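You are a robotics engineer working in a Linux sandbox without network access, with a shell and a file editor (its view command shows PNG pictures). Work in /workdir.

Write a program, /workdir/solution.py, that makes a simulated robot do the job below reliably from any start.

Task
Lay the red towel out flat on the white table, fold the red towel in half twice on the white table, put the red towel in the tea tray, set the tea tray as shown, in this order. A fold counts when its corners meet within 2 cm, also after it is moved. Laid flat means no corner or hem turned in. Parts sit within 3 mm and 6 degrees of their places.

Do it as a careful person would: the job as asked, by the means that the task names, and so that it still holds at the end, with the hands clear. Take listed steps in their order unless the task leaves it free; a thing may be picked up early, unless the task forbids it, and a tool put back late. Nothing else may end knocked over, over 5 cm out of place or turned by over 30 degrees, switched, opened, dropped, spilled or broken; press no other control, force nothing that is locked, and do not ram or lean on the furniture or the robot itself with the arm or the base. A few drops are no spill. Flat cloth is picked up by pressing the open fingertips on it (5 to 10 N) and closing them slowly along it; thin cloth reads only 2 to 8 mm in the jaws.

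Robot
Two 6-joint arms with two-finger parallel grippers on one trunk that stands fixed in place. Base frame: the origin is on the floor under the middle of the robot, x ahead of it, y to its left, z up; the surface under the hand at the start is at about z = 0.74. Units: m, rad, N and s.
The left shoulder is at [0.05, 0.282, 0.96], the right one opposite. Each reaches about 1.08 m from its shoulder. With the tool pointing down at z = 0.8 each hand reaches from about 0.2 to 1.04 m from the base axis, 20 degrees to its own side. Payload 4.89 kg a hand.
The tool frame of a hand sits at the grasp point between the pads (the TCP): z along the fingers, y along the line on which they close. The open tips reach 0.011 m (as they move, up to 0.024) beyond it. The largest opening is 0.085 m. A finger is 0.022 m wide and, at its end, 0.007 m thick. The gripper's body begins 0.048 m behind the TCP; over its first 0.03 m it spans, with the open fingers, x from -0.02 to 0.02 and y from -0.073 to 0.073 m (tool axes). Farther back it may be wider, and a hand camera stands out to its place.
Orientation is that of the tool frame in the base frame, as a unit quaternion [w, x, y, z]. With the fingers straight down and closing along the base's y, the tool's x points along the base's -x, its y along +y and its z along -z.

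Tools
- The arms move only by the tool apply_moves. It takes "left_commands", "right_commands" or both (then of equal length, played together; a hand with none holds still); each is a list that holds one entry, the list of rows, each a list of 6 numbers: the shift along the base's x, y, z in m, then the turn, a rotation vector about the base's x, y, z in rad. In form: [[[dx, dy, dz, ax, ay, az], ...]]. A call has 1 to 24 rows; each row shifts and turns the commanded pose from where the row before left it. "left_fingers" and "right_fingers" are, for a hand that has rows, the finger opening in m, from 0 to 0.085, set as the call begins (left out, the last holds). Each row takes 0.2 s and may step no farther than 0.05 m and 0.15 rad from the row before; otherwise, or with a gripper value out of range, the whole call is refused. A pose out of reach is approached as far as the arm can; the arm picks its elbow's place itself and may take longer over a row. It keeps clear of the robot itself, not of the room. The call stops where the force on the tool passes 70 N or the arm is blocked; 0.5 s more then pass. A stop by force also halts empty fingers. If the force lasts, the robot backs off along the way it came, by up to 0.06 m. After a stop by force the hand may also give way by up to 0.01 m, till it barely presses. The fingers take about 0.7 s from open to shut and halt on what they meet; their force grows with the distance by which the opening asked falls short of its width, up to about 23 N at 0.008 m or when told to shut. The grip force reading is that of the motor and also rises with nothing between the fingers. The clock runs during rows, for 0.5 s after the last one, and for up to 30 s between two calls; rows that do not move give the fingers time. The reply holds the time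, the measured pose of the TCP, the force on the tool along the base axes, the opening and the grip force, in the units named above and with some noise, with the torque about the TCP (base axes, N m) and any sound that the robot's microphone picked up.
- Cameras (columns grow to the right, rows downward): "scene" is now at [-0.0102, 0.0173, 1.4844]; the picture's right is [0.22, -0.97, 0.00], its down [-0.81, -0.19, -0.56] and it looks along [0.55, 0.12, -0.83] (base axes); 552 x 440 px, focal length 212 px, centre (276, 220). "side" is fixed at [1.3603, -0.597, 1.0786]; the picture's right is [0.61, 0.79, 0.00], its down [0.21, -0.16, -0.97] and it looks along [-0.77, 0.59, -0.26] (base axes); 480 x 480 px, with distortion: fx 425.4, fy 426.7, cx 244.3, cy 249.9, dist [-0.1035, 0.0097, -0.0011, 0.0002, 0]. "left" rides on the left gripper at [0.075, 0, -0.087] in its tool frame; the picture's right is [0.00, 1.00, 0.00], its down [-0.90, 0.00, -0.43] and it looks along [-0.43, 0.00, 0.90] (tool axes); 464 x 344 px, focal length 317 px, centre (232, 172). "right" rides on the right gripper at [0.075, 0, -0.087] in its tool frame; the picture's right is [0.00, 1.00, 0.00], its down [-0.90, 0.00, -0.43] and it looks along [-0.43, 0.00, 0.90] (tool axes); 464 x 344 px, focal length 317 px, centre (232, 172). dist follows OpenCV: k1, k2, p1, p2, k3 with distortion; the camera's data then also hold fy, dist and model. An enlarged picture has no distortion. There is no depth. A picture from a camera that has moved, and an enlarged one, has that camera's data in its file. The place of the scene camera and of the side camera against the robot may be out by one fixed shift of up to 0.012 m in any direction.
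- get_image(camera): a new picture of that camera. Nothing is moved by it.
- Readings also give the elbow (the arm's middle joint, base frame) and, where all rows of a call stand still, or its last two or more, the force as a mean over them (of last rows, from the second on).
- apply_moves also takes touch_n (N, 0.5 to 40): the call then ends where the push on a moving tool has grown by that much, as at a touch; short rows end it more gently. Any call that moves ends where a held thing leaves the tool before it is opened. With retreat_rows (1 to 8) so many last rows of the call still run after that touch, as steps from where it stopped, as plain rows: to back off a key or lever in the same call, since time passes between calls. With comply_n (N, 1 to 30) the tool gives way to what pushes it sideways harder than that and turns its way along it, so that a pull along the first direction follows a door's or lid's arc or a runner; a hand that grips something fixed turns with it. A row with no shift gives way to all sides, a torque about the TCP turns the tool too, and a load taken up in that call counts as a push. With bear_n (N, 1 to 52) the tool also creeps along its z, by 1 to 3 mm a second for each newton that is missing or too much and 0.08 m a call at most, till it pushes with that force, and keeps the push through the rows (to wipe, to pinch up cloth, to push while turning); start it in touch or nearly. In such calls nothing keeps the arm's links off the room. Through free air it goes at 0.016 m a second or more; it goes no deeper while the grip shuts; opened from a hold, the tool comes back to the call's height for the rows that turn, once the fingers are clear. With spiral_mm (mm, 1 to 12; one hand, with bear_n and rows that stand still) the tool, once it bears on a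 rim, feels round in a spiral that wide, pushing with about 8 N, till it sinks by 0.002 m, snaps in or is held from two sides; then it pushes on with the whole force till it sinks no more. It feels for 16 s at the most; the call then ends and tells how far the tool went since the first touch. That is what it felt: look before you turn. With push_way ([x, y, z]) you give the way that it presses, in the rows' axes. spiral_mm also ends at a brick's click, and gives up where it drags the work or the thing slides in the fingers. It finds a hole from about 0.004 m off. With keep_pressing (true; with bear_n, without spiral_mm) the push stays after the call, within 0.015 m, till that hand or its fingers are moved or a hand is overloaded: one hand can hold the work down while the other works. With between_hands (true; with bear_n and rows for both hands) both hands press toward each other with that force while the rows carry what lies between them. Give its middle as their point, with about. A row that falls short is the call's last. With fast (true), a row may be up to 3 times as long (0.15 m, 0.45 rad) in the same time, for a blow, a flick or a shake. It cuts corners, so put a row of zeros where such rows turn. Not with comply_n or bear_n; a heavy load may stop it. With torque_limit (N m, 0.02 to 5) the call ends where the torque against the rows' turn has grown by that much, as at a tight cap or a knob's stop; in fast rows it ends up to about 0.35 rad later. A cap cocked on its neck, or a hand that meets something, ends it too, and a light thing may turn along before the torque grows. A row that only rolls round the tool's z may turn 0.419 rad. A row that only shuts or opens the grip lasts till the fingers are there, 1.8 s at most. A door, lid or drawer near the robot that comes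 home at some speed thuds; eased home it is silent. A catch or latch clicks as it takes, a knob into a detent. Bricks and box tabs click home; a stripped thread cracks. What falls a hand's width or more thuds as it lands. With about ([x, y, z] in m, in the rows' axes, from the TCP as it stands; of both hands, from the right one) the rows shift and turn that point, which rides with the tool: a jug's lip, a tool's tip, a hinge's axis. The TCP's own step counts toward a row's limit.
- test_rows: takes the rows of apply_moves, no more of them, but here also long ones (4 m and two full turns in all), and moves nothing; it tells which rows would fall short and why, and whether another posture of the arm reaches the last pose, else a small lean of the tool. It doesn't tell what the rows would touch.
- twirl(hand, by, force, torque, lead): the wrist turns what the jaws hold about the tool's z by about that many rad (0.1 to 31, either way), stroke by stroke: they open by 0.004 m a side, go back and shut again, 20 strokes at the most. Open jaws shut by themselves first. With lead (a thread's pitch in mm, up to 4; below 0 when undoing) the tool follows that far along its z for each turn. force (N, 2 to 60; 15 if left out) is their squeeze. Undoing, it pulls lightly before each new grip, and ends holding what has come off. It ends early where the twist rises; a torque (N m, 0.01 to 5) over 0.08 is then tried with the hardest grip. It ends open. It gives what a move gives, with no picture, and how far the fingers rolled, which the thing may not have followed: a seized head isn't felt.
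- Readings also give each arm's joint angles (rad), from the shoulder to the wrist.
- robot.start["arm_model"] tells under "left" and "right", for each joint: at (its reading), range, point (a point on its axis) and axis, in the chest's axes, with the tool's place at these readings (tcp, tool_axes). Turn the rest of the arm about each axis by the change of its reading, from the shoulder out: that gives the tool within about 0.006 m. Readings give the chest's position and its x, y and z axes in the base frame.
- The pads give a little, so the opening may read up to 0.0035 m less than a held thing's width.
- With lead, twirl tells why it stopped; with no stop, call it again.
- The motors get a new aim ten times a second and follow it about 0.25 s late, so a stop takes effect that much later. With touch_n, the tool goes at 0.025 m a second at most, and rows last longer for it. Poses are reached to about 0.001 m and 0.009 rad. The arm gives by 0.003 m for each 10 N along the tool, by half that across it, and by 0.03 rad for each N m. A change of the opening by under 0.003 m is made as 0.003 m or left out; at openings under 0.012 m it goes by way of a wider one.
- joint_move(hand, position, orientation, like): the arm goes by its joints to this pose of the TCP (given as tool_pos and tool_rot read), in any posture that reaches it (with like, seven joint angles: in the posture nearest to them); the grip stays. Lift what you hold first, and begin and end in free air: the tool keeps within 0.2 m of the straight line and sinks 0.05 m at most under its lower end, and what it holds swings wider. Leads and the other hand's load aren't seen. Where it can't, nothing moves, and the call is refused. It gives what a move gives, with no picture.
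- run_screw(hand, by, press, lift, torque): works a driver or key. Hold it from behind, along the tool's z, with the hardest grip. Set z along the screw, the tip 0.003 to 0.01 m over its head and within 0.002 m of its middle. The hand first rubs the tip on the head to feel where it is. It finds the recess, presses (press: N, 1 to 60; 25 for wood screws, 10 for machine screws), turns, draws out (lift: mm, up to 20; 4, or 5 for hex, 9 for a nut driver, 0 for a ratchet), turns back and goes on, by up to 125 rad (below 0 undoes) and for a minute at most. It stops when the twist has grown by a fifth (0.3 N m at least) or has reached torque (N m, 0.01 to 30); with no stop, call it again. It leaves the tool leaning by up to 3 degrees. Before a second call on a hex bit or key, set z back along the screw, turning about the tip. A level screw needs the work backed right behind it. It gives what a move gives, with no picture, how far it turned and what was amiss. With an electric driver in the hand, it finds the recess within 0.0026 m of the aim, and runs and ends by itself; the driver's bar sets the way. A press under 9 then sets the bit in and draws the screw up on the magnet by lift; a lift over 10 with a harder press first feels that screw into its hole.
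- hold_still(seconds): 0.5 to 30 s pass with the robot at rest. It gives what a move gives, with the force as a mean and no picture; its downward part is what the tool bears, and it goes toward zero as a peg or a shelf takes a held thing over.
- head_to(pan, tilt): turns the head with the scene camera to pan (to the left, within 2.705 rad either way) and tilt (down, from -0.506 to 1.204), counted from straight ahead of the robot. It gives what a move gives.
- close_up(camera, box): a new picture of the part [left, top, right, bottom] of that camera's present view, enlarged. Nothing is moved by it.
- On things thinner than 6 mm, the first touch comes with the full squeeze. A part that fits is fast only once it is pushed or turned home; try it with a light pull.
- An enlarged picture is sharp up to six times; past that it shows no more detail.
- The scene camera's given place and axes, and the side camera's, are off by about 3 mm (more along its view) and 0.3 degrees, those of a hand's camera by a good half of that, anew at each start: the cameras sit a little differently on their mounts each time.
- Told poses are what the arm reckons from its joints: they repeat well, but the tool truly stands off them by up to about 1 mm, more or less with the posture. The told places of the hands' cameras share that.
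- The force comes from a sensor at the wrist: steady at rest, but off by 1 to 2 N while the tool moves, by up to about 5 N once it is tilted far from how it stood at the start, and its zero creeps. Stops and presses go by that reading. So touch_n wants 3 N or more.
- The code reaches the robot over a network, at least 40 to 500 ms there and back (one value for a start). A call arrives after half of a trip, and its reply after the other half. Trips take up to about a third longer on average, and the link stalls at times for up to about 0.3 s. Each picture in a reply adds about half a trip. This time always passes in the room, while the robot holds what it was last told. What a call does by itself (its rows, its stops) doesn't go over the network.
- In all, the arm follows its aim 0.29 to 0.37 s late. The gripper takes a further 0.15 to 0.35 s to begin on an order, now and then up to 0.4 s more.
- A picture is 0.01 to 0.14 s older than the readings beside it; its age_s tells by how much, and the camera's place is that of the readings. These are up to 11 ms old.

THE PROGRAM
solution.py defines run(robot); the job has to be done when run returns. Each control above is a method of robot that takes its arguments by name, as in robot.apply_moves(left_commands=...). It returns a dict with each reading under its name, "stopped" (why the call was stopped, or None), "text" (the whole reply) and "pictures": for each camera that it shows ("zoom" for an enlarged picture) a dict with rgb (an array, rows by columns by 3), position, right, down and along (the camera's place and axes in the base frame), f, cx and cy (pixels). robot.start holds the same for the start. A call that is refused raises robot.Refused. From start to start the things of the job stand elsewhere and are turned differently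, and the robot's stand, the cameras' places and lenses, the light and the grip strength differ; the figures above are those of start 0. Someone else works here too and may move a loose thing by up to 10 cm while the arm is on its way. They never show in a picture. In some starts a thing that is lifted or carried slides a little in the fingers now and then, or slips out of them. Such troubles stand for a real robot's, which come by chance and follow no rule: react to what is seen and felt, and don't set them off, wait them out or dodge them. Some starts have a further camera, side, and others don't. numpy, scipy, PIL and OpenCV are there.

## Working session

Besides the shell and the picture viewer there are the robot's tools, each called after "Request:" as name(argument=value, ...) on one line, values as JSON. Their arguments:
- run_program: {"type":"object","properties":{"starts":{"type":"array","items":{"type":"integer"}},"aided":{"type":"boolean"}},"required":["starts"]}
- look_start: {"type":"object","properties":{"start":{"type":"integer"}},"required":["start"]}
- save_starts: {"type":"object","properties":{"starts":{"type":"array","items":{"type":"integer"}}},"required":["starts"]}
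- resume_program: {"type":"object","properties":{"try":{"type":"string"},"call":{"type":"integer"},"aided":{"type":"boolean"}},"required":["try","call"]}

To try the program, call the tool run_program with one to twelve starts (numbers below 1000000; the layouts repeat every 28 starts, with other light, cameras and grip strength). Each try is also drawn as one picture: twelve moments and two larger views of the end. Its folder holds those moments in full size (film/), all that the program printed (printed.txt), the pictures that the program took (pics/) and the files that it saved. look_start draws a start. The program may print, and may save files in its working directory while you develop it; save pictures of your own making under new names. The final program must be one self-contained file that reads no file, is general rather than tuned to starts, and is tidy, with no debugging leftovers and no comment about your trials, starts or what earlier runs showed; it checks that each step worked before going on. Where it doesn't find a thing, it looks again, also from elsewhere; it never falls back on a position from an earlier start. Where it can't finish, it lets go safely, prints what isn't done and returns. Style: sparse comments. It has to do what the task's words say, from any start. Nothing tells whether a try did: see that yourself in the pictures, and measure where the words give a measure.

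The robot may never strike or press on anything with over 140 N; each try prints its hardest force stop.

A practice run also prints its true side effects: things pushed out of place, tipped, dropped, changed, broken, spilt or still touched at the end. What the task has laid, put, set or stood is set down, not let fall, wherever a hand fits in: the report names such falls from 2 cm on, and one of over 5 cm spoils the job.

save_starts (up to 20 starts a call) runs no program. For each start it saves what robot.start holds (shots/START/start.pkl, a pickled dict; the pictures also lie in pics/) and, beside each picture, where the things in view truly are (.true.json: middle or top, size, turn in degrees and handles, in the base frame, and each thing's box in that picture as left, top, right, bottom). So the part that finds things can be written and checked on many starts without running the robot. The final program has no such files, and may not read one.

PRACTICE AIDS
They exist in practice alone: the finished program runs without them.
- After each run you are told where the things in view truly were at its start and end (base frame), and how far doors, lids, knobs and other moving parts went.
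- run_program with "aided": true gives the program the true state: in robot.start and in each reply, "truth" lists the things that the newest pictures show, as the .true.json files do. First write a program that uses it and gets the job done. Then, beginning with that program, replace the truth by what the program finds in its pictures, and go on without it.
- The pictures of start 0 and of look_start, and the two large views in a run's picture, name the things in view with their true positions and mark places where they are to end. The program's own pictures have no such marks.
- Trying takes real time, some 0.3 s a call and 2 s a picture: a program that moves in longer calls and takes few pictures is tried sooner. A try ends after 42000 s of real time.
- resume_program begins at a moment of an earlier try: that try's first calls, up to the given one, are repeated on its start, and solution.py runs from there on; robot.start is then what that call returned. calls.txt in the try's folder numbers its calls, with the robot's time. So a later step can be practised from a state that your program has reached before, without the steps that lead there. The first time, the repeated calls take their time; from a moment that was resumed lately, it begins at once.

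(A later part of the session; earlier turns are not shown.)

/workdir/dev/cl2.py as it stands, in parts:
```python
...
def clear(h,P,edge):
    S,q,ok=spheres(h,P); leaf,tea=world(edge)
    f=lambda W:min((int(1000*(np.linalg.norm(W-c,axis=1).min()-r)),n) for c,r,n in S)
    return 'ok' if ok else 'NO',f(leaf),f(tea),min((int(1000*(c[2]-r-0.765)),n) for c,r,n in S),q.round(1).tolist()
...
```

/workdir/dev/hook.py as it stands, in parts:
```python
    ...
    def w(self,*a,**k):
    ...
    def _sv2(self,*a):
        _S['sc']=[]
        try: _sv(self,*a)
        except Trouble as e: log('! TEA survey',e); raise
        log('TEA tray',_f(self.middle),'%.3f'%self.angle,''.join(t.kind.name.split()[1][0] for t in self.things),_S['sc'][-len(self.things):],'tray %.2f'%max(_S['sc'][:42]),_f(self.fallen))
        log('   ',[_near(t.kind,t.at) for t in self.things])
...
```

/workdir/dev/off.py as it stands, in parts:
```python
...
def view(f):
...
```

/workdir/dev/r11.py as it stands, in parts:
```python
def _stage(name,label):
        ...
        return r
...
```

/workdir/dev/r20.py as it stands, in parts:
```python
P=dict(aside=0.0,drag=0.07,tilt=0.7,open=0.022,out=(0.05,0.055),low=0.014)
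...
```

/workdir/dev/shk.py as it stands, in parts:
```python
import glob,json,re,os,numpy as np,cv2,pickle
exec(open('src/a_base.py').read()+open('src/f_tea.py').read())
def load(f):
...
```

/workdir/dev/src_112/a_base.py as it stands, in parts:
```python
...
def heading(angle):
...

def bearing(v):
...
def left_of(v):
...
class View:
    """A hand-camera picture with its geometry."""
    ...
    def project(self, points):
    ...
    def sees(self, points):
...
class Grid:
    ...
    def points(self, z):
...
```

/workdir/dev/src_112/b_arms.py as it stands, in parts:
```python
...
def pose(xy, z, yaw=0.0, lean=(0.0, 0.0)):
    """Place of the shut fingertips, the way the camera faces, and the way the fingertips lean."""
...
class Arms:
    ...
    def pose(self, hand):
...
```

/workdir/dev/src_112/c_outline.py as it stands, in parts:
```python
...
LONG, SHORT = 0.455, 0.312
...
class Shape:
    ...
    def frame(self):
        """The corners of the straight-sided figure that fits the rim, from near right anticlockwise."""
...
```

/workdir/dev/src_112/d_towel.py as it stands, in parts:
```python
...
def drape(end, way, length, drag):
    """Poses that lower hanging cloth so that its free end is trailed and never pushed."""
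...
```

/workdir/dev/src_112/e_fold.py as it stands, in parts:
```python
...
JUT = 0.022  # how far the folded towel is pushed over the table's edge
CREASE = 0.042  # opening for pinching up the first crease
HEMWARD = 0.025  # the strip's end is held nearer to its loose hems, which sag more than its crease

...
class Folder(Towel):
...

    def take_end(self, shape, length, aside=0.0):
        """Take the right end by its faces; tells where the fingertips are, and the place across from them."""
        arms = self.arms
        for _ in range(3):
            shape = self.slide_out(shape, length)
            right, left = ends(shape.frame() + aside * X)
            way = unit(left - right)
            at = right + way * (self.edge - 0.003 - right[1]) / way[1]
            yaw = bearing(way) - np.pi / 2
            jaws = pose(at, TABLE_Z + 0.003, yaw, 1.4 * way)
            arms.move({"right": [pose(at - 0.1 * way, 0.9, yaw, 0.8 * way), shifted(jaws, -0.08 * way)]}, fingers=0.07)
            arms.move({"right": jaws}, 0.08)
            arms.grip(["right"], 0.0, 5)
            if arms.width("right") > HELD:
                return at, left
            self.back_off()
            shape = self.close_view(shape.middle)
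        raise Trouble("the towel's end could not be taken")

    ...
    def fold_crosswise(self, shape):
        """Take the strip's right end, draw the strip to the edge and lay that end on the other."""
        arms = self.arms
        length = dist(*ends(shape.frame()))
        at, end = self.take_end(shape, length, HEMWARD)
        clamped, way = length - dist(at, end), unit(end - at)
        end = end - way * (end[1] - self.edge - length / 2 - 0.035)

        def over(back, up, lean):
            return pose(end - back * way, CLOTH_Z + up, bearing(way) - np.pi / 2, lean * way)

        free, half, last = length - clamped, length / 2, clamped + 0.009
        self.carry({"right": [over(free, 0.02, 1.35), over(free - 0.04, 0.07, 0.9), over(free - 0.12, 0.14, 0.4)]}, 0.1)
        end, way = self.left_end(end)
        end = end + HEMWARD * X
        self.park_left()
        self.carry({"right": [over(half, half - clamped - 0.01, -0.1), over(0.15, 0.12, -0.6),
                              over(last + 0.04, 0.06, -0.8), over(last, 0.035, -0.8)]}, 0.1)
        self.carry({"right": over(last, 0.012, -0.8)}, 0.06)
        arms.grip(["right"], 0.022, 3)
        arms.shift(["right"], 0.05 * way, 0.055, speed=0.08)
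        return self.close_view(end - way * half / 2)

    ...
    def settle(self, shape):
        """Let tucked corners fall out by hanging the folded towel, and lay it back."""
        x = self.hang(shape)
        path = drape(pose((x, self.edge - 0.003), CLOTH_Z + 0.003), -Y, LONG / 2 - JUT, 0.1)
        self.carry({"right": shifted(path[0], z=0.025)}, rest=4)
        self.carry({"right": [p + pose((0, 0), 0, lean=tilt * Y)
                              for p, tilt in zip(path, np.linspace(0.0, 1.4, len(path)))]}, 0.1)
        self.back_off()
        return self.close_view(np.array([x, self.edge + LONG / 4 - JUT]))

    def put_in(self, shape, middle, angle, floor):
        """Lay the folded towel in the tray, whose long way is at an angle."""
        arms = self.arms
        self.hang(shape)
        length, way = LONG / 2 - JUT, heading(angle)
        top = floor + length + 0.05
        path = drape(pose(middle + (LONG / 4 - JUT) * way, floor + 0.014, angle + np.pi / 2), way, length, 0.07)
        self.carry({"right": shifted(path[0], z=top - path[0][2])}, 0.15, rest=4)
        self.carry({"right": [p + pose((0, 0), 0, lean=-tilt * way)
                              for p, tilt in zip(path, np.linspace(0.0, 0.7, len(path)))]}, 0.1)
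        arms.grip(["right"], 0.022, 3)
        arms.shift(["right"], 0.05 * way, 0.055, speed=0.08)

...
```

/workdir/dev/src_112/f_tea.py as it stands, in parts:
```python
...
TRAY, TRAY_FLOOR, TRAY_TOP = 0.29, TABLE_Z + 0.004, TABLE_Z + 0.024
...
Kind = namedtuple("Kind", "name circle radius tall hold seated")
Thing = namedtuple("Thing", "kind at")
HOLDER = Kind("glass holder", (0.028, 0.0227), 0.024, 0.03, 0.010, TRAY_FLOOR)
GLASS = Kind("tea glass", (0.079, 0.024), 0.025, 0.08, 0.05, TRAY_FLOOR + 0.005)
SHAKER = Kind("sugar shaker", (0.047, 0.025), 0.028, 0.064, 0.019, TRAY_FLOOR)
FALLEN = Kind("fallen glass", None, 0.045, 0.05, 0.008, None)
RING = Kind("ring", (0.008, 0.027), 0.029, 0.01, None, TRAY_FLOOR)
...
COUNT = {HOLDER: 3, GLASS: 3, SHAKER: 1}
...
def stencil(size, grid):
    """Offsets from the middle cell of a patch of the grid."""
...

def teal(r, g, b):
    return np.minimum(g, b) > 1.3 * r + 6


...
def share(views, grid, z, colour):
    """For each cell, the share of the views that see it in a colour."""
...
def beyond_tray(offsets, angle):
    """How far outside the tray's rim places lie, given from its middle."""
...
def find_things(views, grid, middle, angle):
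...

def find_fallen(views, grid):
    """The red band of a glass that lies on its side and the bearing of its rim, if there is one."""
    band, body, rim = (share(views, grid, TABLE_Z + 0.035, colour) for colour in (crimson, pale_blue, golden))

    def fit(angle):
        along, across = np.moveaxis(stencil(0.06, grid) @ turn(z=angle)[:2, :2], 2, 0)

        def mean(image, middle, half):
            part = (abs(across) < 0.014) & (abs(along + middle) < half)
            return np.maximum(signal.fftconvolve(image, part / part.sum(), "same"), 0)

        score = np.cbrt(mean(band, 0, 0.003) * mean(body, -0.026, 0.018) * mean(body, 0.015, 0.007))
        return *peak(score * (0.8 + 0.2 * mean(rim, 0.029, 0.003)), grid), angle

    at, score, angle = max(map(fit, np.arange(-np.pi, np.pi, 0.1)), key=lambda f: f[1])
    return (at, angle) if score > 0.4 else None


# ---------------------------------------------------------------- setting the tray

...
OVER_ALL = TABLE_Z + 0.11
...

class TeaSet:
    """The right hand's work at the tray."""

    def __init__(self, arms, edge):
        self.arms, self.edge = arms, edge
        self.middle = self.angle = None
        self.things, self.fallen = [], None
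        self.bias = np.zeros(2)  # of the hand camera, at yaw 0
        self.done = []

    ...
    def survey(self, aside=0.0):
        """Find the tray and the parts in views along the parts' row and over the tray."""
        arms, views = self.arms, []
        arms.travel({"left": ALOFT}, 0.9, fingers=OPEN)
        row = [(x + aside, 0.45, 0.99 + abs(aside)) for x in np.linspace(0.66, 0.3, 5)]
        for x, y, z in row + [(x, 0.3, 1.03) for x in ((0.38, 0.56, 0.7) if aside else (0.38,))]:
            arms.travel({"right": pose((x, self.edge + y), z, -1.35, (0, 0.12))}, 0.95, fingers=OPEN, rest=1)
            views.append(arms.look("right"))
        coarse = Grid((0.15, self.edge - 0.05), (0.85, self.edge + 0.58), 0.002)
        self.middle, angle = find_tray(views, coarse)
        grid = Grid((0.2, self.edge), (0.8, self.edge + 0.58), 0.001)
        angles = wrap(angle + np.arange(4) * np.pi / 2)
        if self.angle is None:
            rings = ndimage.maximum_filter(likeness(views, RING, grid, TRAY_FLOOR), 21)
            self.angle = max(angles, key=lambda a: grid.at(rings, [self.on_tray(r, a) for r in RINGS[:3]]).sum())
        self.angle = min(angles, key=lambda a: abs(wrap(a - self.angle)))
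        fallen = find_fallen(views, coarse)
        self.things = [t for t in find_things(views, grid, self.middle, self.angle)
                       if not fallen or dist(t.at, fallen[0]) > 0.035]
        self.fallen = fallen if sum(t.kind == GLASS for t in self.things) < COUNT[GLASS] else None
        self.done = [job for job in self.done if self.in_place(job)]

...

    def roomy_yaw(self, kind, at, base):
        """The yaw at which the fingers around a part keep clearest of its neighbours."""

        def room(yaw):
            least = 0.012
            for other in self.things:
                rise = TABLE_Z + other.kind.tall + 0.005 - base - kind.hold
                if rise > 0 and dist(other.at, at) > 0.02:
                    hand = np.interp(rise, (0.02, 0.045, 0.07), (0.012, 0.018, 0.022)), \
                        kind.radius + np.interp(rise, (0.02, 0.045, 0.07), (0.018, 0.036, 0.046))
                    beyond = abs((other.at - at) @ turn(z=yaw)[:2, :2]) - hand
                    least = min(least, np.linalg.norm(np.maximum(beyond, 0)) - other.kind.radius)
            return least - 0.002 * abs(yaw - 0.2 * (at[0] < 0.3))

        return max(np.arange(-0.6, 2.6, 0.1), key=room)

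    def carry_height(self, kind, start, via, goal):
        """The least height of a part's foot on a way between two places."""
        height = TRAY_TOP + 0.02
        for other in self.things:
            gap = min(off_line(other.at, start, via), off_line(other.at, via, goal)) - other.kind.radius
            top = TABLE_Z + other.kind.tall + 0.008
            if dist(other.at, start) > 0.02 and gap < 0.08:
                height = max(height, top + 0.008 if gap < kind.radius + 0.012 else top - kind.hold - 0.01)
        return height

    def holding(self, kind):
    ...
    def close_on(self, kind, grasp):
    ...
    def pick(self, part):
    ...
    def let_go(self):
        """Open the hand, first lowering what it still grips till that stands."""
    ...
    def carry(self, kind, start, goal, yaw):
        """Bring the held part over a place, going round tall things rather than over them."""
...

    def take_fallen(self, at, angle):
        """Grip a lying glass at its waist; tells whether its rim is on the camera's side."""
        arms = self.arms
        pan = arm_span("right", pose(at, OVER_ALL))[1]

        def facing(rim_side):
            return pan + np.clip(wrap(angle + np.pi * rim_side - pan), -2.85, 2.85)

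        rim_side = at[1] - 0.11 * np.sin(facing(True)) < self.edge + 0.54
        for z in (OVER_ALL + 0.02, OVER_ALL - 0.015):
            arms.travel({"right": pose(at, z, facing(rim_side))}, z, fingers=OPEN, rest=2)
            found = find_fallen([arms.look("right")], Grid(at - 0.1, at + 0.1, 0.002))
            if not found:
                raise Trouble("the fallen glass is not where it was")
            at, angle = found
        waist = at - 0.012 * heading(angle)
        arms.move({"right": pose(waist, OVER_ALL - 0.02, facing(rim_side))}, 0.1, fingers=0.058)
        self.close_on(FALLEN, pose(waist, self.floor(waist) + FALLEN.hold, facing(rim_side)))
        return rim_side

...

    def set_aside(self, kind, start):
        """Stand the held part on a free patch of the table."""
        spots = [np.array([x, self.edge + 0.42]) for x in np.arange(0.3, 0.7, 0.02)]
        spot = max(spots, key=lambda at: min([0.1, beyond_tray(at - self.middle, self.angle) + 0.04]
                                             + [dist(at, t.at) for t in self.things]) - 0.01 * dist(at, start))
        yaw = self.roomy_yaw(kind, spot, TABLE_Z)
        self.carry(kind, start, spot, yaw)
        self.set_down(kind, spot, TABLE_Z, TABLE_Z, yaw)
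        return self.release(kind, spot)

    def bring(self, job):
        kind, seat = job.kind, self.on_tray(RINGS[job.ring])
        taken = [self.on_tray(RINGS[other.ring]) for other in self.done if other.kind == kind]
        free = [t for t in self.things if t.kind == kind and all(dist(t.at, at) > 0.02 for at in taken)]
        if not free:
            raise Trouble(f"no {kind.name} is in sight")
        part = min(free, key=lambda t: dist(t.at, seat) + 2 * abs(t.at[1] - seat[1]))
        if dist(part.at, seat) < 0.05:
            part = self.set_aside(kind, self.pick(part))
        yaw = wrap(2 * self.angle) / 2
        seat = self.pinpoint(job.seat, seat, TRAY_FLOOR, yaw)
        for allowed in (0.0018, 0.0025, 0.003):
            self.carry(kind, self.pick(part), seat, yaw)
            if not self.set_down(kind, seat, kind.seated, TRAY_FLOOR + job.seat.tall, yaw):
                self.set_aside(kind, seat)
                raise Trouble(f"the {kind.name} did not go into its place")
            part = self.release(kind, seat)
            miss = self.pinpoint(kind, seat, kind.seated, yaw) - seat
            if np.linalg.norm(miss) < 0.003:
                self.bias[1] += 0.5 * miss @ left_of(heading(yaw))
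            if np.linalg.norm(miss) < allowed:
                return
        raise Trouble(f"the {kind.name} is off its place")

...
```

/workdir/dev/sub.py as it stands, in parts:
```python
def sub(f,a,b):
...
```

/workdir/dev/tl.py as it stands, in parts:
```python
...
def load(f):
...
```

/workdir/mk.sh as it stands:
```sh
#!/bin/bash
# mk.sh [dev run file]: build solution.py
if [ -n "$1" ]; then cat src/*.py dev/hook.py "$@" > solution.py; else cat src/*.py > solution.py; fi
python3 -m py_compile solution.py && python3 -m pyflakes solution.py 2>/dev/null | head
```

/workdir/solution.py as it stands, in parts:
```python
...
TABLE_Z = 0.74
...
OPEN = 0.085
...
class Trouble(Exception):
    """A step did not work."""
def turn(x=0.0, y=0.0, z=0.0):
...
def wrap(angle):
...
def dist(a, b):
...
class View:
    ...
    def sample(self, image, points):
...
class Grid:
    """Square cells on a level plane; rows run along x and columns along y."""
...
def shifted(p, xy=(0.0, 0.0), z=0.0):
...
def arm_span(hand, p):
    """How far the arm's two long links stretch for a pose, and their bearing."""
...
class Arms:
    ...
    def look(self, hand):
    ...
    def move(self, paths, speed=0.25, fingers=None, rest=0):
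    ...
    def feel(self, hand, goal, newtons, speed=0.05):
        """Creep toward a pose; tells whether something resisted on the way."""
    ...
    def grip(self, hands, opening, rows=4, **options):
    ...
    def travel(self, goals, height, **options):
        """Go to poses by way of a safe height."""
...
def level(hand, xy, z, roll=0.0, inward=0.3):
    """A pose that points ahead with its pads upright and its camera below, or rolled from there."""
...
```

Request:
resume_program(try="113_start246", call=172, aided=true)

```text
start 246: the program ran to its end; ended at 428 s after 22 calls; force stops 0; side effects: none; picture: runs/115_start246/film.png
truly, at the start (base frame, m): red towel middle [0.93, -0.049, 0.768], its own corners [[0.955, -0.044, 0.741], [1.036, -0.049, 0.741], [0.87, -0.022, 0.755], [0.772, -0.105, 0.743]], 17% lying open; white table top [0.87, 0.085, 0.74], turned 0.0 degrees; tea tray top [0.395, -0.138, 0.744], turned 0.0 degrees; glass holder middle [0.264, 0.103, 0.755], turned -176.0 degrees; gold-rimmed tea glass middle [0.271, 0.193, 0.78], turned 71.0 degrees; glass holder middle [0.343, 0.104, 0.755], turned -116.0 degrees; gold-rimmed tea glass middle [0.366, 0.184, 0.78], turned 11.0 degrees; glass holder middle [0.437, 0.134, 0.755], turned 6.0 degrees; gold-rimmed tea glass middle [0.51, 0.191, 0.78], turned -180.0 degrees; sugar shaker middle [0.537, 0.097, 0.772], turned 6.0 degrees; hex nut middle [0.686, 0.508, 0.809], turned 93.0 degrees; hex nut middle [0.686, 0.545, 0.809], turned 92.0 degrees; tea tray middle [0.395, -0.095, 0.752], turned 0.0 degrees; fixings tray middle [0.66, 0.57, 0.82], turned 90.0 degrees; hex nut middle [0.641, 0.582, 0.809], turned 91.0 degrees; tea tray leaflet middle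 [0.44, 0.344, 0.873], turned 0.0 degrees
truly, at the end (base frame, m): red towel middle [0.404, -0.13, 0.748], its own corners [[0.303, -0.044, 0.745], [0.301, -0.052, 0.746], [0.297, -0.049, 0.747], [0.298, -0.057, 0.75]], 26% lying open; white table top [0.87, 0.085, 0.74], turned 0.0 degrees; tea tray top [0.395, -0.138, 0.744], turned 0.0 degrees; glass holder middle [0.264, 0.103, 0.755], turned -176.0 degrees; gold-rimmed tea glass middle [0.271, 0.193, 0.78], turned 71.0 degrees; glass holder middle [0.343, 0.104, 0.755], turned -116.0 degrees; gold-rimmed tea glass middle [0.366, 0.184, 0.78], turned 11.0 degrees; glass holder middle [0.437, 0.134, 0.755], turned 6.0 degrees; gold-rimmed tea glass middle [0.51, 0.191, 0.78], turned -180.0 degrees; sugar shaker middle [0.537, 0.097, 0.772], turned 6.0 degrees; tea tray leaflet middle [0.44, 0.344, 0.873], turned 0.0 degrees; tea tray middle [0.395, -0.095, 0.752], turned 0.0 degrees; button press lever middle [0.375, 0.582, 1.125], turned to -0.0 degrees (shut 0.0, open 80.0); hex nut middle [0.64, 0.543, 0.809], turned 90.0 degrees; hex nut middle [0.686, 0.545, 0.809], turned 92.0 degrees; upholstery button middle [0.52, 0.545, 0.806], turned 90.0 degrees
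truly, parts that move: button press lever turns from 0 (shut) to 80 (open) degrees: -0 at the start, -0 to -0 on the way, -0 at the end; button press ram slides from 0 (shut) to 42 (open) mm: 0 at the start, 0 to 0 on the way, 0 at the end
{'aside': 0.025, 'drag': 0.07, 'tilt': 0.7, 'open': 0.022, 'out': (0.05, 0.055), 'low': 0.014}
F2         7   4  -4  -7 |   2  -5   2   0 |  -3  -1   0   3 | D 15 at [888. -79. 744.] w 0.0853
taken      6   4  -4  -7 |   3  -4   2   0 |  -2   0   0   2 | D 14 at [889. -82. 744.] w 0.0053
hung       6   2  -7  -2 |   0  -2   2   0 | -11  -1   0  12 | D 24 at [ 896. -159.  798.] w 0.0043
over       3  -3   3  -3 |   1  -1   1  -1 | -18   4   6  10 | D 28 at [210. -54. 800.] w 0.0043
half       7  -1   2  -7 |  -4  -2   3   3 |  -2  -1   0   3 | D 16 at [285. -51. 747.] w 0.0043
down       6  -2   2  -6 |  -4  -1   3   2 |  -2  -1   0   3 | D 15 at [300. -50. 747.] w 0.004
open       6  -2   2  -6 |  -4  -1   3   2 |  -2  -1   0   3 | D 15 at [300. -50. 747.] w 0.0223
out        6  -2   2  -6 |  -3  -1   3   2 |  -2  -1   0   3 | D 14 at [300. -50. 747.] w 0.0223
```

```bash
cd /workdir && cat > dev/x.py <<'E'
EDGE=-0.281; ORD=[0,1,2,3]; P['aside']=0.038
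E
./mk.sh dev/r11.py dev/r20.py dev/x.py
```

```text
(no output)
```

Request:
resume_program(try="113_start246", call=172, aided=true)

```text
start 246: the program ran to its end; ended at 428 s after 22 calls; force stops 0; side effects: none; picture: runs/116_start246/film.png
truly, at the start (base frame, m): red towel middle [0.93, -0.049, 0.768], its own corners [[0.955, -0.044, 0.741], [1.036, -0.049, 0.741], [0.87, -0.022, 0.755], [0.772, -0.105, 0.743]], 17% lying open; white table top [0.87, 0.085, 0.74], turned 0.0 degrees; tea tray top [0.395, -0.138, 0.744], turned 0.0 degrees; glass holder middle [0.264, 0.103, 0.755], turned -176.0 degrees; gold-rimmed tea glass middle [0.271, 0.193, 0.78], turned 71.0 degrees; glass holder middle [0.343, 0.104, 0.755], turned -116.0 degrees; gold-rimmed tea glass middle [0.366, 0.184, 0.78], turned 11.0 degrees; glass holder middle [0.437, 0.134, 0.755], turned 6.0 degrees; gold-rimmed tea glass middle [0.51, 0.191, 0.78], turned -180.0 degrees; sugar shaker middle [0.537, 0.097, 0.772], turned 6.0 degrees; hex nut middle [0.686, 0.508, 0.809], turned 93.0 degrees; hex nut middle [0.686, 0.545, 0.809], turned 92.0 degrees; tea tray middle [0.395, -0.095, 0.752], turned 0.0 degrees; fixings tray middle [0.66, 0.57, 0.82], turned 90.0 degrees; hex nut middle [0.641, 0.582, 0.809], turned 91.0 degrees; tea tray leaflet middle [0.44, 0.344, 0.873], turned 0.0 degrees
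truly, at the end (base frame, m): red towel middle [0.4, -0.127, 0.748], its own corners [[0.302, -0.04, 0.745], [0.3, -0.046, 0.746], [0.295, -0.042, 0.748], [0.295, -0.056, 0.751]], 26% lying open; white table top [0.87, 0.085, 0.74], turned 0.0 degrees; tea tray top [0.395, -0.138, 0.744], turned 0.0 degrees; glass holder middle [0.264, 0.103, 0.755], turned -176.0 degrees; gold-rimmed tea glass middle [0.271, 0.193, 0.78], turned 71.0 degrees; glass holder middle [0.343, 0.104, 0.755], turned -116.0 degrees; gold-rimmed tea glass middle [0.366, 0.184, 0.78], turned 11.0 degrees; glass holder middle [0.437, 0.134, 0.755], turned 6.0 degrees; gold-rimmed tea glass middle [0.51, 0.191, 0.78], turned -180.0 degrees; sugar shaker middle [0.537, 0.097, 0.772], turned 6.0 degrees; tea tray leaflet middle [0.44, 0.344, 0.873], turned 0.0 degrees; tea tray middle [0.395, -0.095, 0.752], turned 0.0 degrees; button press lever middle [0.375, 0.582, 1.125], turned to -0.0 degrees (shut 0.0, open 80.0); hex nut middle [0.64, 0.543, 0.809], turned 90.0 degrees; hex nut middle [0.686, 0.545, 0.809], turned 92.0 degrees; upholstery button middle [0.52, 0.545, 0.806], turned 90.0 degrees
truly, parts that move: button press lever turns from 0 (shut) to 80 (open) degrees: -0 at the start, -0 to -0 on the way, -0 at the end; button press ram slides from 0 (shut) to 42 (open) mm: 0 at the start, 0 to 0 on the way, 0 at the end
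{'aside': 0.038, 'drag': 0.07, 'tilt': 0.7, 'open': 0.022, 'out': (0.05, 0.055), 'low': 0.014}
F2         7   4  -4  -7 |   2  -5   2   0 |  -3  -1   0   3 | D 15 at [888. -79. 744.] w 0.0853
taken      7   5  -4  -7 |   3  -4   2   0 |  -2   0   0   2 | D 15 at [888. -80. 744.] w 0.0056
hung       2   1  -1  -2 |   0  -2   2  -1 |  -9  -2  -1  11 | D 20 at [ 903. -158.  798.] w 0.0047
over       4  -2   6  -8 |   2  -2   1  -1 | -16   0   4  12 | D 31 at [196. -50. 802.] w 0.0043
half       7   1   4 -11 |  -4  -3   3   3 |  -2  -2   0   4 | D 20 at [281. -48. 748.] w 0.0043
down       6   0   4 -10 |  -4  -2   3   3 |  -2  -2   0   4 | D 18 at [298. -46. 748.] w 0.0043
open       6   0   4 -10 |  -4  -2   3   3 |  -2  -2   0   4 | D 18 at [298. -46. 748.] w 0.0223
out        6   0   4 -10 |  -4  -2   3   3 |  -2  -2   0   4 | D 18 at [298. -46. 748.] w 0.0223
```

```bash
cd /workdir && ./om.sh 3 $(for r in 114 115 116; do ls runs/${r}_start246/o_* | tail -1; done) $(for r in 114 115 116; do ls runs/${r}_start246/pics/*right.png | tail -1; done)
```

```text
(no output)
```

View /workdir/v/m1.png

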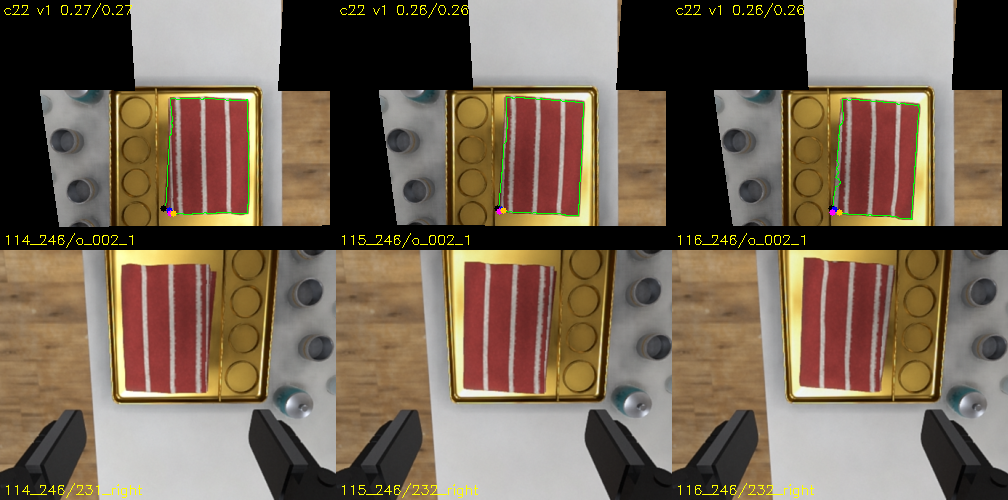

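```bash
cd /workdir && python3 - <<'E'
import sys; sys.path.insert(0,'dev')
from sub import sub
sub('e_fold.py','''HEMWARD = 0.025  # the strip's end is held nearer to its loose hems, which sag more than its crease''','''HEMWARD = 0.025  # an end is held nearer to the loose hems, which sag more than the first crease''')
sub('e_fold.py','def take_end(self, shape, length, aside=0.0):','def take_end(self, shape, length):')
sub('e_fold.py','shape.frame() + aside * X','shape.frame() + HEMWARD * X')
sub('e_fold.py','self.take_end(shape, length, HEMWARD)','self.take_end(shape, length)')
sub('e_fold.py','np.array([x, self.edge + LONG / 4 - JUT])','np.array([x - HEMWARD, self.edge + LONG / 4 - JUT])')
sub('e_fold.py','''        length, way = LONG / 2 - JUT, heading(angle)
        top = floor + length + 0.05
        path = drape(pose(middle + (LONG / 4 - JUT) * way, floor + 0.014, angle + np.pi / 2), way, length, 0.07)
''','''        length, way = LONG / 2 - JUT, heading(angle + 0.05)  # held off centre, it trails askew
        top, end = floor + length + 0.05, middle + (LONG / 4 - JUT) * way + 0.7 * HEMWARD * left_of(way)
        path = drape(pose(end, floor + 0.014, bearing(way) + np.pi / 2), way, length, 0.07)
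''')
E
python3 - <<'E'
import cv2,numpy as np,json,sys
exec(open('/workdir/src/a_base.py').read())
ims=[]
for k in (275,277,279,281,283,286,291,293,295,297,299,301,309,311,313,315,317,319):
    p=json.load(open('/workdir/runs/113_start249/pics/%d_right.json'%k)); p['rgb']=cv2.imread('/workdir/runs/113_start249/pics/%d_right.png'%k)[...,::-1]
    v=View(p); u=v.project(np.array([0.454,0.123,0.764]))
    c=cv2.getRectSubPix(np.clip(v.rgb,0,255).astype(np.uint8)[...,::-1].copy(),(70,70),tuple(map(float,u)))
    ims.append(cv2.resize(c,None,fx=3,fy=3,interpolation=cv2.INTER_CUBIC))
cv2.imwrite('/workdir/v/m1.png',np.vstack([np.hstack(ims[i:i+6]) for i in (0,6,12)]))
E
```

```text
(no output)
```

View /workdir/v/m1.png

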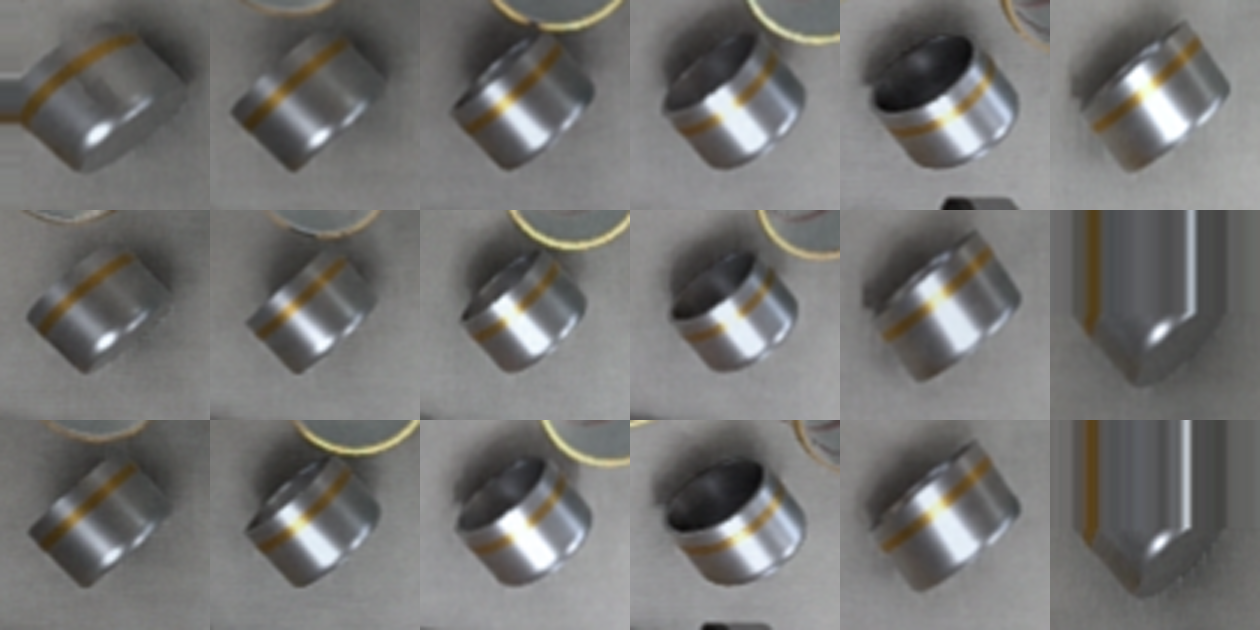

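```bash
cd /workdir && python3 - <<'E'
import sys,re; sys.path.insert(0,'dev')
from sub import sub
s=open('src/f_tea.py').read()
def block(a,b): return s[s.index(a):s.index(b)]
F='f_tea.py'
sub(F,'''Thing = namedtuple("Thing", "kind at")
''','''Thing = namedtuple("Thing", "kind at")
Lying = namedtuple("Lying", "kind at angle")  # its middle, and the bearing from there to its open end
''')
sub(F,'Kind("fallen glass",','Kind("fallen part",')
sub(F,'''def teal(r, g, b):''','''def amber(r, g, b):
    return (g - b > 0.12 * (r + 20)) & (g > 0.6 * r)


def teal(r, g, b):''')
sub(F,block('def find_fallen','# ---------------------------------------------------------------- setting'),'''def rim_bearing(views, band, angle):
    """Which way a lying holder opens: its wall ends soon after its band on that side."""
    arc, along = np.mgrid[-0.9:0.9:9j, 0.004:0.016:9j]
    wall = np.stack([along, HOLDER.radius * np.sin(arc), HOLDER.radius * (1 + np.cos(arc))], -1)

    def unevenness(way):
        return sum(view.sample(view.rgb, wall @ turn(z=-way) + [*band, TABLE_Z]).std(1).mean() for view in views)

    return max(angle, angle + np.pi, key=unevenness)


def find_lying(views, grid, kind, angles):
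    """A glass or a holder on its side, found by its coloured band, if there is one."""
    colours, height = ((crimson, pale_blue, golden), 0.035) if kind is GLASS else ((amber,), 0.046)
    band, *others = (share(views, grid, TABLE_Z + height, colour) for colour in colours)
    inner = ndimage.binary_erosion(np.ones_like(band), iterations=int(0.04 / grid.step))

    def fit(angle):
        along, across = np.moveaxis(stencil(0.06, grid) @ turn(z=angle)[:2, :2], 2, 0)

        def mean(image, middle, half):
            part = (abs(across) < 0.014) & (abs(along + middle) < half)
            return np.maximum(signal.fftconvolve(image, part / part.sum(), "same"), 0)

        if kind is GLASS:
            body, rim = others
            score = np.cbrt(mean(band, 0, 0.003) * mean(body, -0.026, 0.018) * mean(body, 0.015, 0.007))
            score *= 0.8 + 0.2 * mean(rim, 0.029, 0.003)
        else:
            score = mean(band, 0, 0.0015) - 2 * np.maximum(mean(band, -0.011, 0.006), mean(band, 0.011, 0.006))
        return *peak(score * inner, grid), angle

    at, score, angle = max(map(fit, angles), key=lambda f: f[1])
    if score < 0.4:
        return None
    if kind is HOLDER:
        angle = rim_bearing(views, at, angle)
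    return Lying(kind, at - (0.012 if kind is GLASS else 0.006) * heading(angle), angle)


''')
sub(F,'''class TeaSet:
''','''def clearance(kind, grasp, other):
    """The gap between a neighbour and the hand, open around a part at a grasp."""
    rise = TABLE_Z + other.kind.tall + 0.005 - grasp[2]
    if rise <= 0 or dist(other.at, grasp[:2]) < 0.02:
        return np.inf
    hand = (np.interp(rise, (0.02, 0.045, 0.07), (0.012, 0.018, 0.022)),
            np.interp(rise, (0.02, 0.045, 0.07), (0.018, 0.036, 0.046)) + kind.radius)
    beyond = abs((other.at - grasp[:2]) @ turn(z=grasp[3])[:2, :2]) - hand
    return np.linalg.norm(np.maximum(beyond, 0)) - other.kind.radius


class TeaSet:
''')
sub(F,block('        fallen = find_fallen(views, coarse)','        self.done = [job for job'),'''        self.things, self.fallen = find_things(views, grid, self.middle, self.angle), None
        for kind in (HOLDER, GLASS):
            lying = find_lying(views, coarse, kind, np.arange(-np.pi, np.pi, 0.1))
            standing = [t for t in self.things if lying and dist(t.at, lying.at) > 0.036]
            if lying and sum(t.kind == kind for t in standing) < COUNT[kind]:
                self.things, self.fallen = standing, lying
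''')
sub(F,block('    def roomy_yaw','    def carry_height'),'''    def obstacles(self):
        if not self.fallen:
            return self.things
        kind, at, angle = self.fallen
        return self.things + [Thing(FALLEN._replace(radius=kind.radius), at + part * kind.tall * heading(angle))
                              for part in (-0.3, 0.0, 0.3)]

    def rim_gap(self, kind, grasp):
        """How far outside the tray the fingers around a part keep."""
        tips = np.array([[1, 1], [1, -1], [-1, 1], [-1, -1]]) * (0.011, kind.radius + 0.014)
        return beyond_tray(grasp[:2] + tips @ turn(z=-grasp[3])[:2, :2] - self.middle, self.angle).min()

    def roomy_yaw(self, kind, at, base):
        """The yaw at which the fingers around a part keep clearest of its neighbours and the tray's rim."""

        def room(yaw):
            grasp = pose(at, base + kind.hold, yaw)
            gaps = [clearance(kind, grasp, other) for other in self.obstacles()]
            if base == TABLE_Z and grasp[2] < TRAY_TOP:
                gaps.append(self.rim_gap(kind, grasp) + 0.006)
            return min([0.012] + gaps) - 0.002 * abs(yaw - 0.2 * (at[0] < 0.3))

        return max(np.arange(-0.6, 2.6, 0.1), key=room)

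''')
sub(F,'''        for other in self.things:
            gap = min(off_line''','''        for other in self.obstacles():
            gap = min(off_line''')
sub(F,block('    def take_fallen','    def set_aside'),'''    def take_fallen(self, lying):
        """Grip a lying part round its middle; tells whether it can be stood up from that grip."""
        arms = self.arms
        pan = arm_span("right", pose(lying.at, OVER_ALL))[1]

        def facing(upward):
            return pan + np.clip(wrap(lying.angle + np.pi * upward - pan), -2.85, 2.85)

        # The camera belongs on the side of the open end, unless the leaflet is in its way.
        upward = lying.at[1] - 0.11 * np.sin(facing(True)) < self.edge + 0.54
        for z in (OVER_ALL + 0.02, OVER_ALL - 0.015):
            arms.travel({"right": pose(lying.at, z, facing(upward))}, z, fingers=OPEN, rest=2)
            lying = find_lying([arms.look("right")], Grid(lying.at - 0.07, lying.at + 0.07, 0.001), lying.kind,
                               lying.angle + np.linspace(-0.5, 0.5, 21))
            if not lying:
                raise Trouble("the fallen part is not where it was")
        grasp = pose(lying.at, TABLE_Z + FALLEN.hold, facing(upward))
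        deep = self.rim_gap(HOLDER, grasp) > 0.002
        arms.move({"right": pose(grasp, OVER_ALL - 0.02, grasp[3])}, 0.1, fingers=0.06)
        self.close_on(FALLEN, grasp if deep else pose(grasp, TRAY_TOP - 0.001, grasp[3]))
        return deep and abs(wrap(grasp[3] - lying.angle)) > np.pi / 2

    def stand_up(self):
        """Make room at the fallen part, carry it to the table's edge and stand it there with the hand level."""
        arms, lying = self.arms, self.fallen
        for other in list(self.things):
            if clearance(HOLDER, pose(lying.at, TABLE_Z + FALLEN.hold, lying.angle), other) < 0.002:
                self.set_aside(other.kind, self.pick(other))
        self.fallen = None
        spot = np.array([max(0.7, self.middle[0] + 0.28), self.edge + 0.065])
        if not self.take_fallen(lying):
            gripped = arms.pose("right")
            self.carry(FALLEN, gripped[:2], spot + 0.1 * Y, np.pi)
            arms.move({"right": pose(spot + 0.1 * Y, gripped[2] + 0.02, np.pi)}, 0.1)
            self.let_go()
            if not self.take_fallen(Lying(lying.kind, spot + 0.1 * Y, lying.angle + np.pi - gripped[3])):
                raise Trouble("the fallen part is held the wrong way round")
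        self.carry(FALLEN, arms.pose("right")[:2], spot, -np.pi / 2)
        stand = pose(spot, TABLE_Z + lying.kind.tall / 2, -np.pi / 2, (0, 1.52 if lying.kind is GLASS else 1.38))
        arms.move({"right": [pose(spot, TABLE_Z + 0.07, -np.pi / 2, (0, 0.6)), shifted(stand, z=0.021)]}, 0.1, rest=2)
        self.holding(FALLEN)
        arms.feel("right", shifted(stand, z=-0.016), 3, 0.012)
        arms.grip(["right"], 0.07, 4)
        arms.move({"right": [shifted(stand, -0.07 * Y, 0.005), pose(spot - 0.07 * Y, 0.92, -np.pi / 2, (0, 0.7)),
                             pose(spot, 0.92, -np.pi / 2)]}, 0.12)
        self.things.append(Thing(lying.kind, spot - 0.014 * Y))

''')
sub(F,'[dist(at, t.at) for t in self.things])','[dist(at, t.at) for t in self.obstacles()])')
sub(F,'''        part = min(free, key=lambda t: dist(t.at, seat) + 2 * abs(t.at[1] - seat[1]))
''','''        at_edge = [t for t in free if t.at[1] < self.edge + 0.08]
        part = min(at_edge or free, key=lambda t: dist(t.at, seat) + 2 * abs(t.at[1] - seat[1]))
''')
E
sed -i "s/_f(self.fallen))/self.fallen and (self.fallen.kind.name,_f(self.fallen[1:])))/" dev/hook.py
./mk.sh && cat > dev/fl.py <<'E'
import sys,glob,json,re,time
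sys.path.insert(0,'.')
import solution as S, numpy as np, cv2
def load(f):
    p=json.load(open(f[:-4]+'.json')); p['rgb']=cv2.imread(f)[...,::-1]; return S.View(p)
def surveys(d):
    out=[];cur=[];last=-9
    for f in sorted(glob.glob(d+'/pics/*_right.png')):
        p=json.load(open(f[:-4]+'.json')); k=int(f.split('/')[-1].split('_')[0])
        if abs(p['right'][0]-0.975)<0.02 and abs(p['right'][1]-0.21)<0.05 and p['position'][2]>1.05:
            if cur and (p['position'][0]>cur[-1][1]+0.3 or k-last>4): out.append(cur); cur=[]
            cur.append((f,p['position'][0])); last=k
    if cur: out.append(cur)
    return [[f for f,_ in c] for c in out if len(c)>=5]
sc=[]; pk=S.peak
def peak(s,g):
    r=pk(s,g); sc.append((r[1],*r[0])); return r
S.peak=peak
for pat in sys.argv[2:]:
  for d in sorted(glob.glob('runs/'+pat)):
    for fs in surveys(d)[:int(sys.argv[1])]:
        v=[load(f) for f in fs]; edge=v[0].origin[1]-0.365
        g=S.Grid((0.15,edge-0.05),(0.85,edge+0.58),0.002); o=[]
        for kind in (S.HOLDER,S.GLASS):
            sc.clear(); r=S.find_lying(v,g,kind,np.arange(-np.pi,np.pi,0.1)); o.append('%.2f(%.2f,%.2f) %s'%(*max(sc),r and (r.at.round(3),round(r.angle,2))))
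        print(d[5:],len(fs),*o)
E
python3 dev/fl.py 3 '113_start249' '113_start240' 2>&1 | grep -v Warn; python3 dev/fl.py 2 '113_start23*' '113_start24[1-8]' '104*' 2>&1 | grep -v Warn
```

```text
113_start249 6 0.62(0.53,0.29) (array([0.532, 0.281]), np.float64(2.16)) 0.22(0.28,0.19) None
113_start249 6 0.54(0.28,0.28) (array([0.277, 0.281]), np.float64(-0.24)) 0.22(0.28,0.19) None
113_start249 6 0.91(0.45,0.13) (array([0.452, 0.125]), np.float64(2.5)) 0.22(0.28,0.18) None
113_start240 6 0.65(0.65,0.31) (array([0.645, 0.309]), np.float64(1.36)) 0.24(0.27,0.12) None
113_start240 6 0.95(0.30,-0.14) (array([ 0.29, -0.14]), np.float64(0.1)) 0.25(0.27,0.12) None
113_start240 6 0.90(0.26,0.23) (array([0.259, 0.224]), np.float64(1.9)) 0.70(0.27,0.20) (array([0.276, 0.187]), np.float64(1.86))
113_start238 6 0.73(0.63,0.32) (array([0.633, 0.324]), np.float64(-1.44)) 0.23(0.48,0.11) None
113_start238 6 0.90(0.30,-0.14) (array([ 0.291, -0.142]), np.float64(0.06)) 0.24(0.45,0.19) None
113_start239 6 0.59(0.63,0.32) (array([0.63 , 0.325]), np.float64(4.9)) 0.22(0.48,0.19) None
113_start239 6 1.00(0.30,-0.14) (array([ 0.302, -0.142]), np.float64(-3.14)) 0.22(0.48,0.19) None
113_start241 6 0.98(0.64,0.27) (array([0.638, 0.27 ]), np.float64(5.6)) 0.27(0.58,0.14) None
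113_start241 6 1.00(0.30,-0.20) (array([ 0.29 , -0.196]), np.float64(0.06)) 0.27(0.58,0.14) None
113_start242 6 0.61(0.64,0.32) (array([0.645, 0.327]), np.float64(-1.74)) 0.24(0.46,0.20) None
113_start242 6 1.00(0.30,-0.14) (array([ 0.291, -0.141]), np.float64(0.1)) 0.25(0.46,0.20) None
113_start243 6 0.55(0.26,0.27) (array([0.267, 0.267]), np.float64(-3.14)) 0.23(0.52,0.19) None
113_start243 6 0.62(0.29,-0.14) (array([ 0.3  , -0.144]), np.float64(-3.14)) 0.23(0.52,0.19) None
113_start244 6 0.93(0.64,0.31) (array([0.638, 0.316]), np.float64(-0.64)) 0.24(0.35,0.18) None
113_start244 6 0.93(0.64,0.31) (array([0.638, 0.316]), np.float64(-0.64)) 0.23(0.35,0.18) None
113_start245 6 0.63(0.66,0.31) (array([0.655, 0.313]), np.float64(-1.54)) 0.18(0.46,0.18) None
113_start245 6 0.64(0.66,0.31) (array([0.657, 0.302]), np.float64(1.6)) 0.18(0.30,0.19) None
113_start246 6 0.81(0.65,0.31) (array([0.644, 0.316]), np.float64(-0.64)) 0.23(0.50,0.19) None
113_start246 6 1.00(0.30,-0.15) (array([ 0.29 , -0.148]), np.float64(0.06)) 0.23(0.50,0.19) None
113_start247 6 0.52(0.28,0.25) (array([0.278, 0.252]), np.float64(-1.64)) 0.20(0.47,0.19) None
113_start247 6 0.87(0.29,-0.14) (array([ 0.298, -0.145]), np.float64(-3.14)) 0.21(0.47,0.19) None
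113_start248 6 0.61(0.64,0.25) (array([0.635, 0.257]), np.float64(5.3)) 0.20(0.27,0.15) None
113_start248 6 1.00(0.30,-0.20) (array([ 0.289, -0.196]), np.float64(0.0)) 0.21(0.37,0.15) None
104_start225 6 0.83(0.65,0.31) (array([0.641, 0.314]), np.float64(5.7)) 0.27(0.25,0.19) None
104_start225 6 0.95(0.65,0.31) (array([0.64 , 0.313]), np.float64(-0.64)) 0.24(0.46,0.19) None
104_start226 6 0.56(0.65,0.26) (array([0.643, 0.266]), np.float64(-0.64)) 0.28(0.35,0.14) None
104_start226 6 1.00(0.30,-0.19) (array([ 0.302, -0.191]), np.float64(-3.14)) 0.28(0.35,0.14) None
104_start227 6 0.59(0.64,0.31) (array([0.635, 0.303]), np.float64(1.4)) 0.25(0.48,0.18) None
104_start227 6 0.95(0.29,-0.14) (array([ 0.3  , -0.138]), np.float64(-3.14)) 0.24(0.48,0.18) None
104_start228 6 0.59(0.64,0.31) (array([0.64 , 0.308]), np.float64(1.4)) 0.24(0.30,0.20) None
104_start228 6 1.00(0.29,-0.15) (array([ 0.301, -0.145]), np.float64(-3.14)) 0.24(0.30,0.20) None
104_start229 6 0.65(0.64,0.31) (array([0.637, 0.307]), np.float64(1.4)) 0.23(0.35,0.18) None
104_start229 6 0.66(0.30,-0.14) (array([ 0.294, -0.143]), np.float64(0.0)) 0.23(0.35,0.18) None
104_start230 6 0.95(0.64,0.26) (array([0.636, 0.263]), np.float64(-0.74)) 0.28(0.26,0.13) None
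104_start230 6 0.98(0.64,0.26) (array([0.636, 0.262]), np.float64(-0.74)) 0.28(0.26,0.13) None
104_start232 6 0.56(0.65,0.32) (array([0.647, 0.318]), np.float64(5.7)) 0.24(0.38,0.20) None
104_start232 6 0.98(0.30,-0.14) (array([ 0.291, -0.143]), np.float64(0.06)) 0.25(0.38,0.20) None
104_start234 6 0.65(0.63,0.32) (array([0.631, 0.324]), np.float64(-1.44)) 0.25(0.46,0.19) None
104_start234 6 0.98(0.30,-0.14) (array([ 0.304, -0.145]), np.float64(3.2)) 0.27(0.46,0.19) None
104_start235 6 0.54(0.65,0.31) (array([0.646, 0.315]), np.float64(-0.64)) 0.27(0.54,0.19) None
104_start235 6 1.00(0.30,-0.15) (array([ 0.302, -0.146]), np.float64(-3.14)) 0.27(0.54,0.19) None
104_start236 6 0.58(0.39,0.23) (array([0.388, 0.234]), np.float64(4.9)) 0.19(0.27,0.15) None
104_start236 6 0.76(0.30,-0.20) (array([ 0.293, -0.196]), np.float64(0.1)) 0.17(0.27,0.15) None
104_start237 6 0.98(0.65,0.31) (array([0.642, 0.315]), np.float64(-0.64)) 0.25(0.49,0.20) None
104_start237 6 0.71(0.64,0.30) (array([0.634, 0.307]), np.float64(5.3)) 0.25(0.49,0.20) None
```

```bash
cd /workdir && cat > dev/fl2.py <<'E'
src=open('dev/fl.py').read(); exec(src[:src.index('sc=[]')])
ims=[]
for d,k in (('113_start249',2),('113_start241',0),('113_start241',1),('113_start240',2)):
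    v=[load(f) for f in surveys('runs/'+d)[k]]; edge=v[0].origin[1]-0.365
    g=S.Grid((0.15,edge-0.05),(0.85,edge+0.58),0.002); print(edge)
    a=S.share(v,g,0.786,S.amber); P=g.points(0.786); n=sum(w.sees(P) for w in v)
    m=sum(w.sample(w.rgb,P)*w.sees(P)[...,None] for w in v)/np.maximum(n,1)[...,None]
    ims.append(np.vstack([np.dstack([a*255,a*255,n*40]),m[...,::-1]]).astype(np.uint8))
cv2.imwrite('v/m1.png',np.hstack(ims))
E
python3 dev/fl2.py
```

```text
-0.13929999999999998
-0.18739999999999998
-0.18789999999999998
-0.13749999999999998
```

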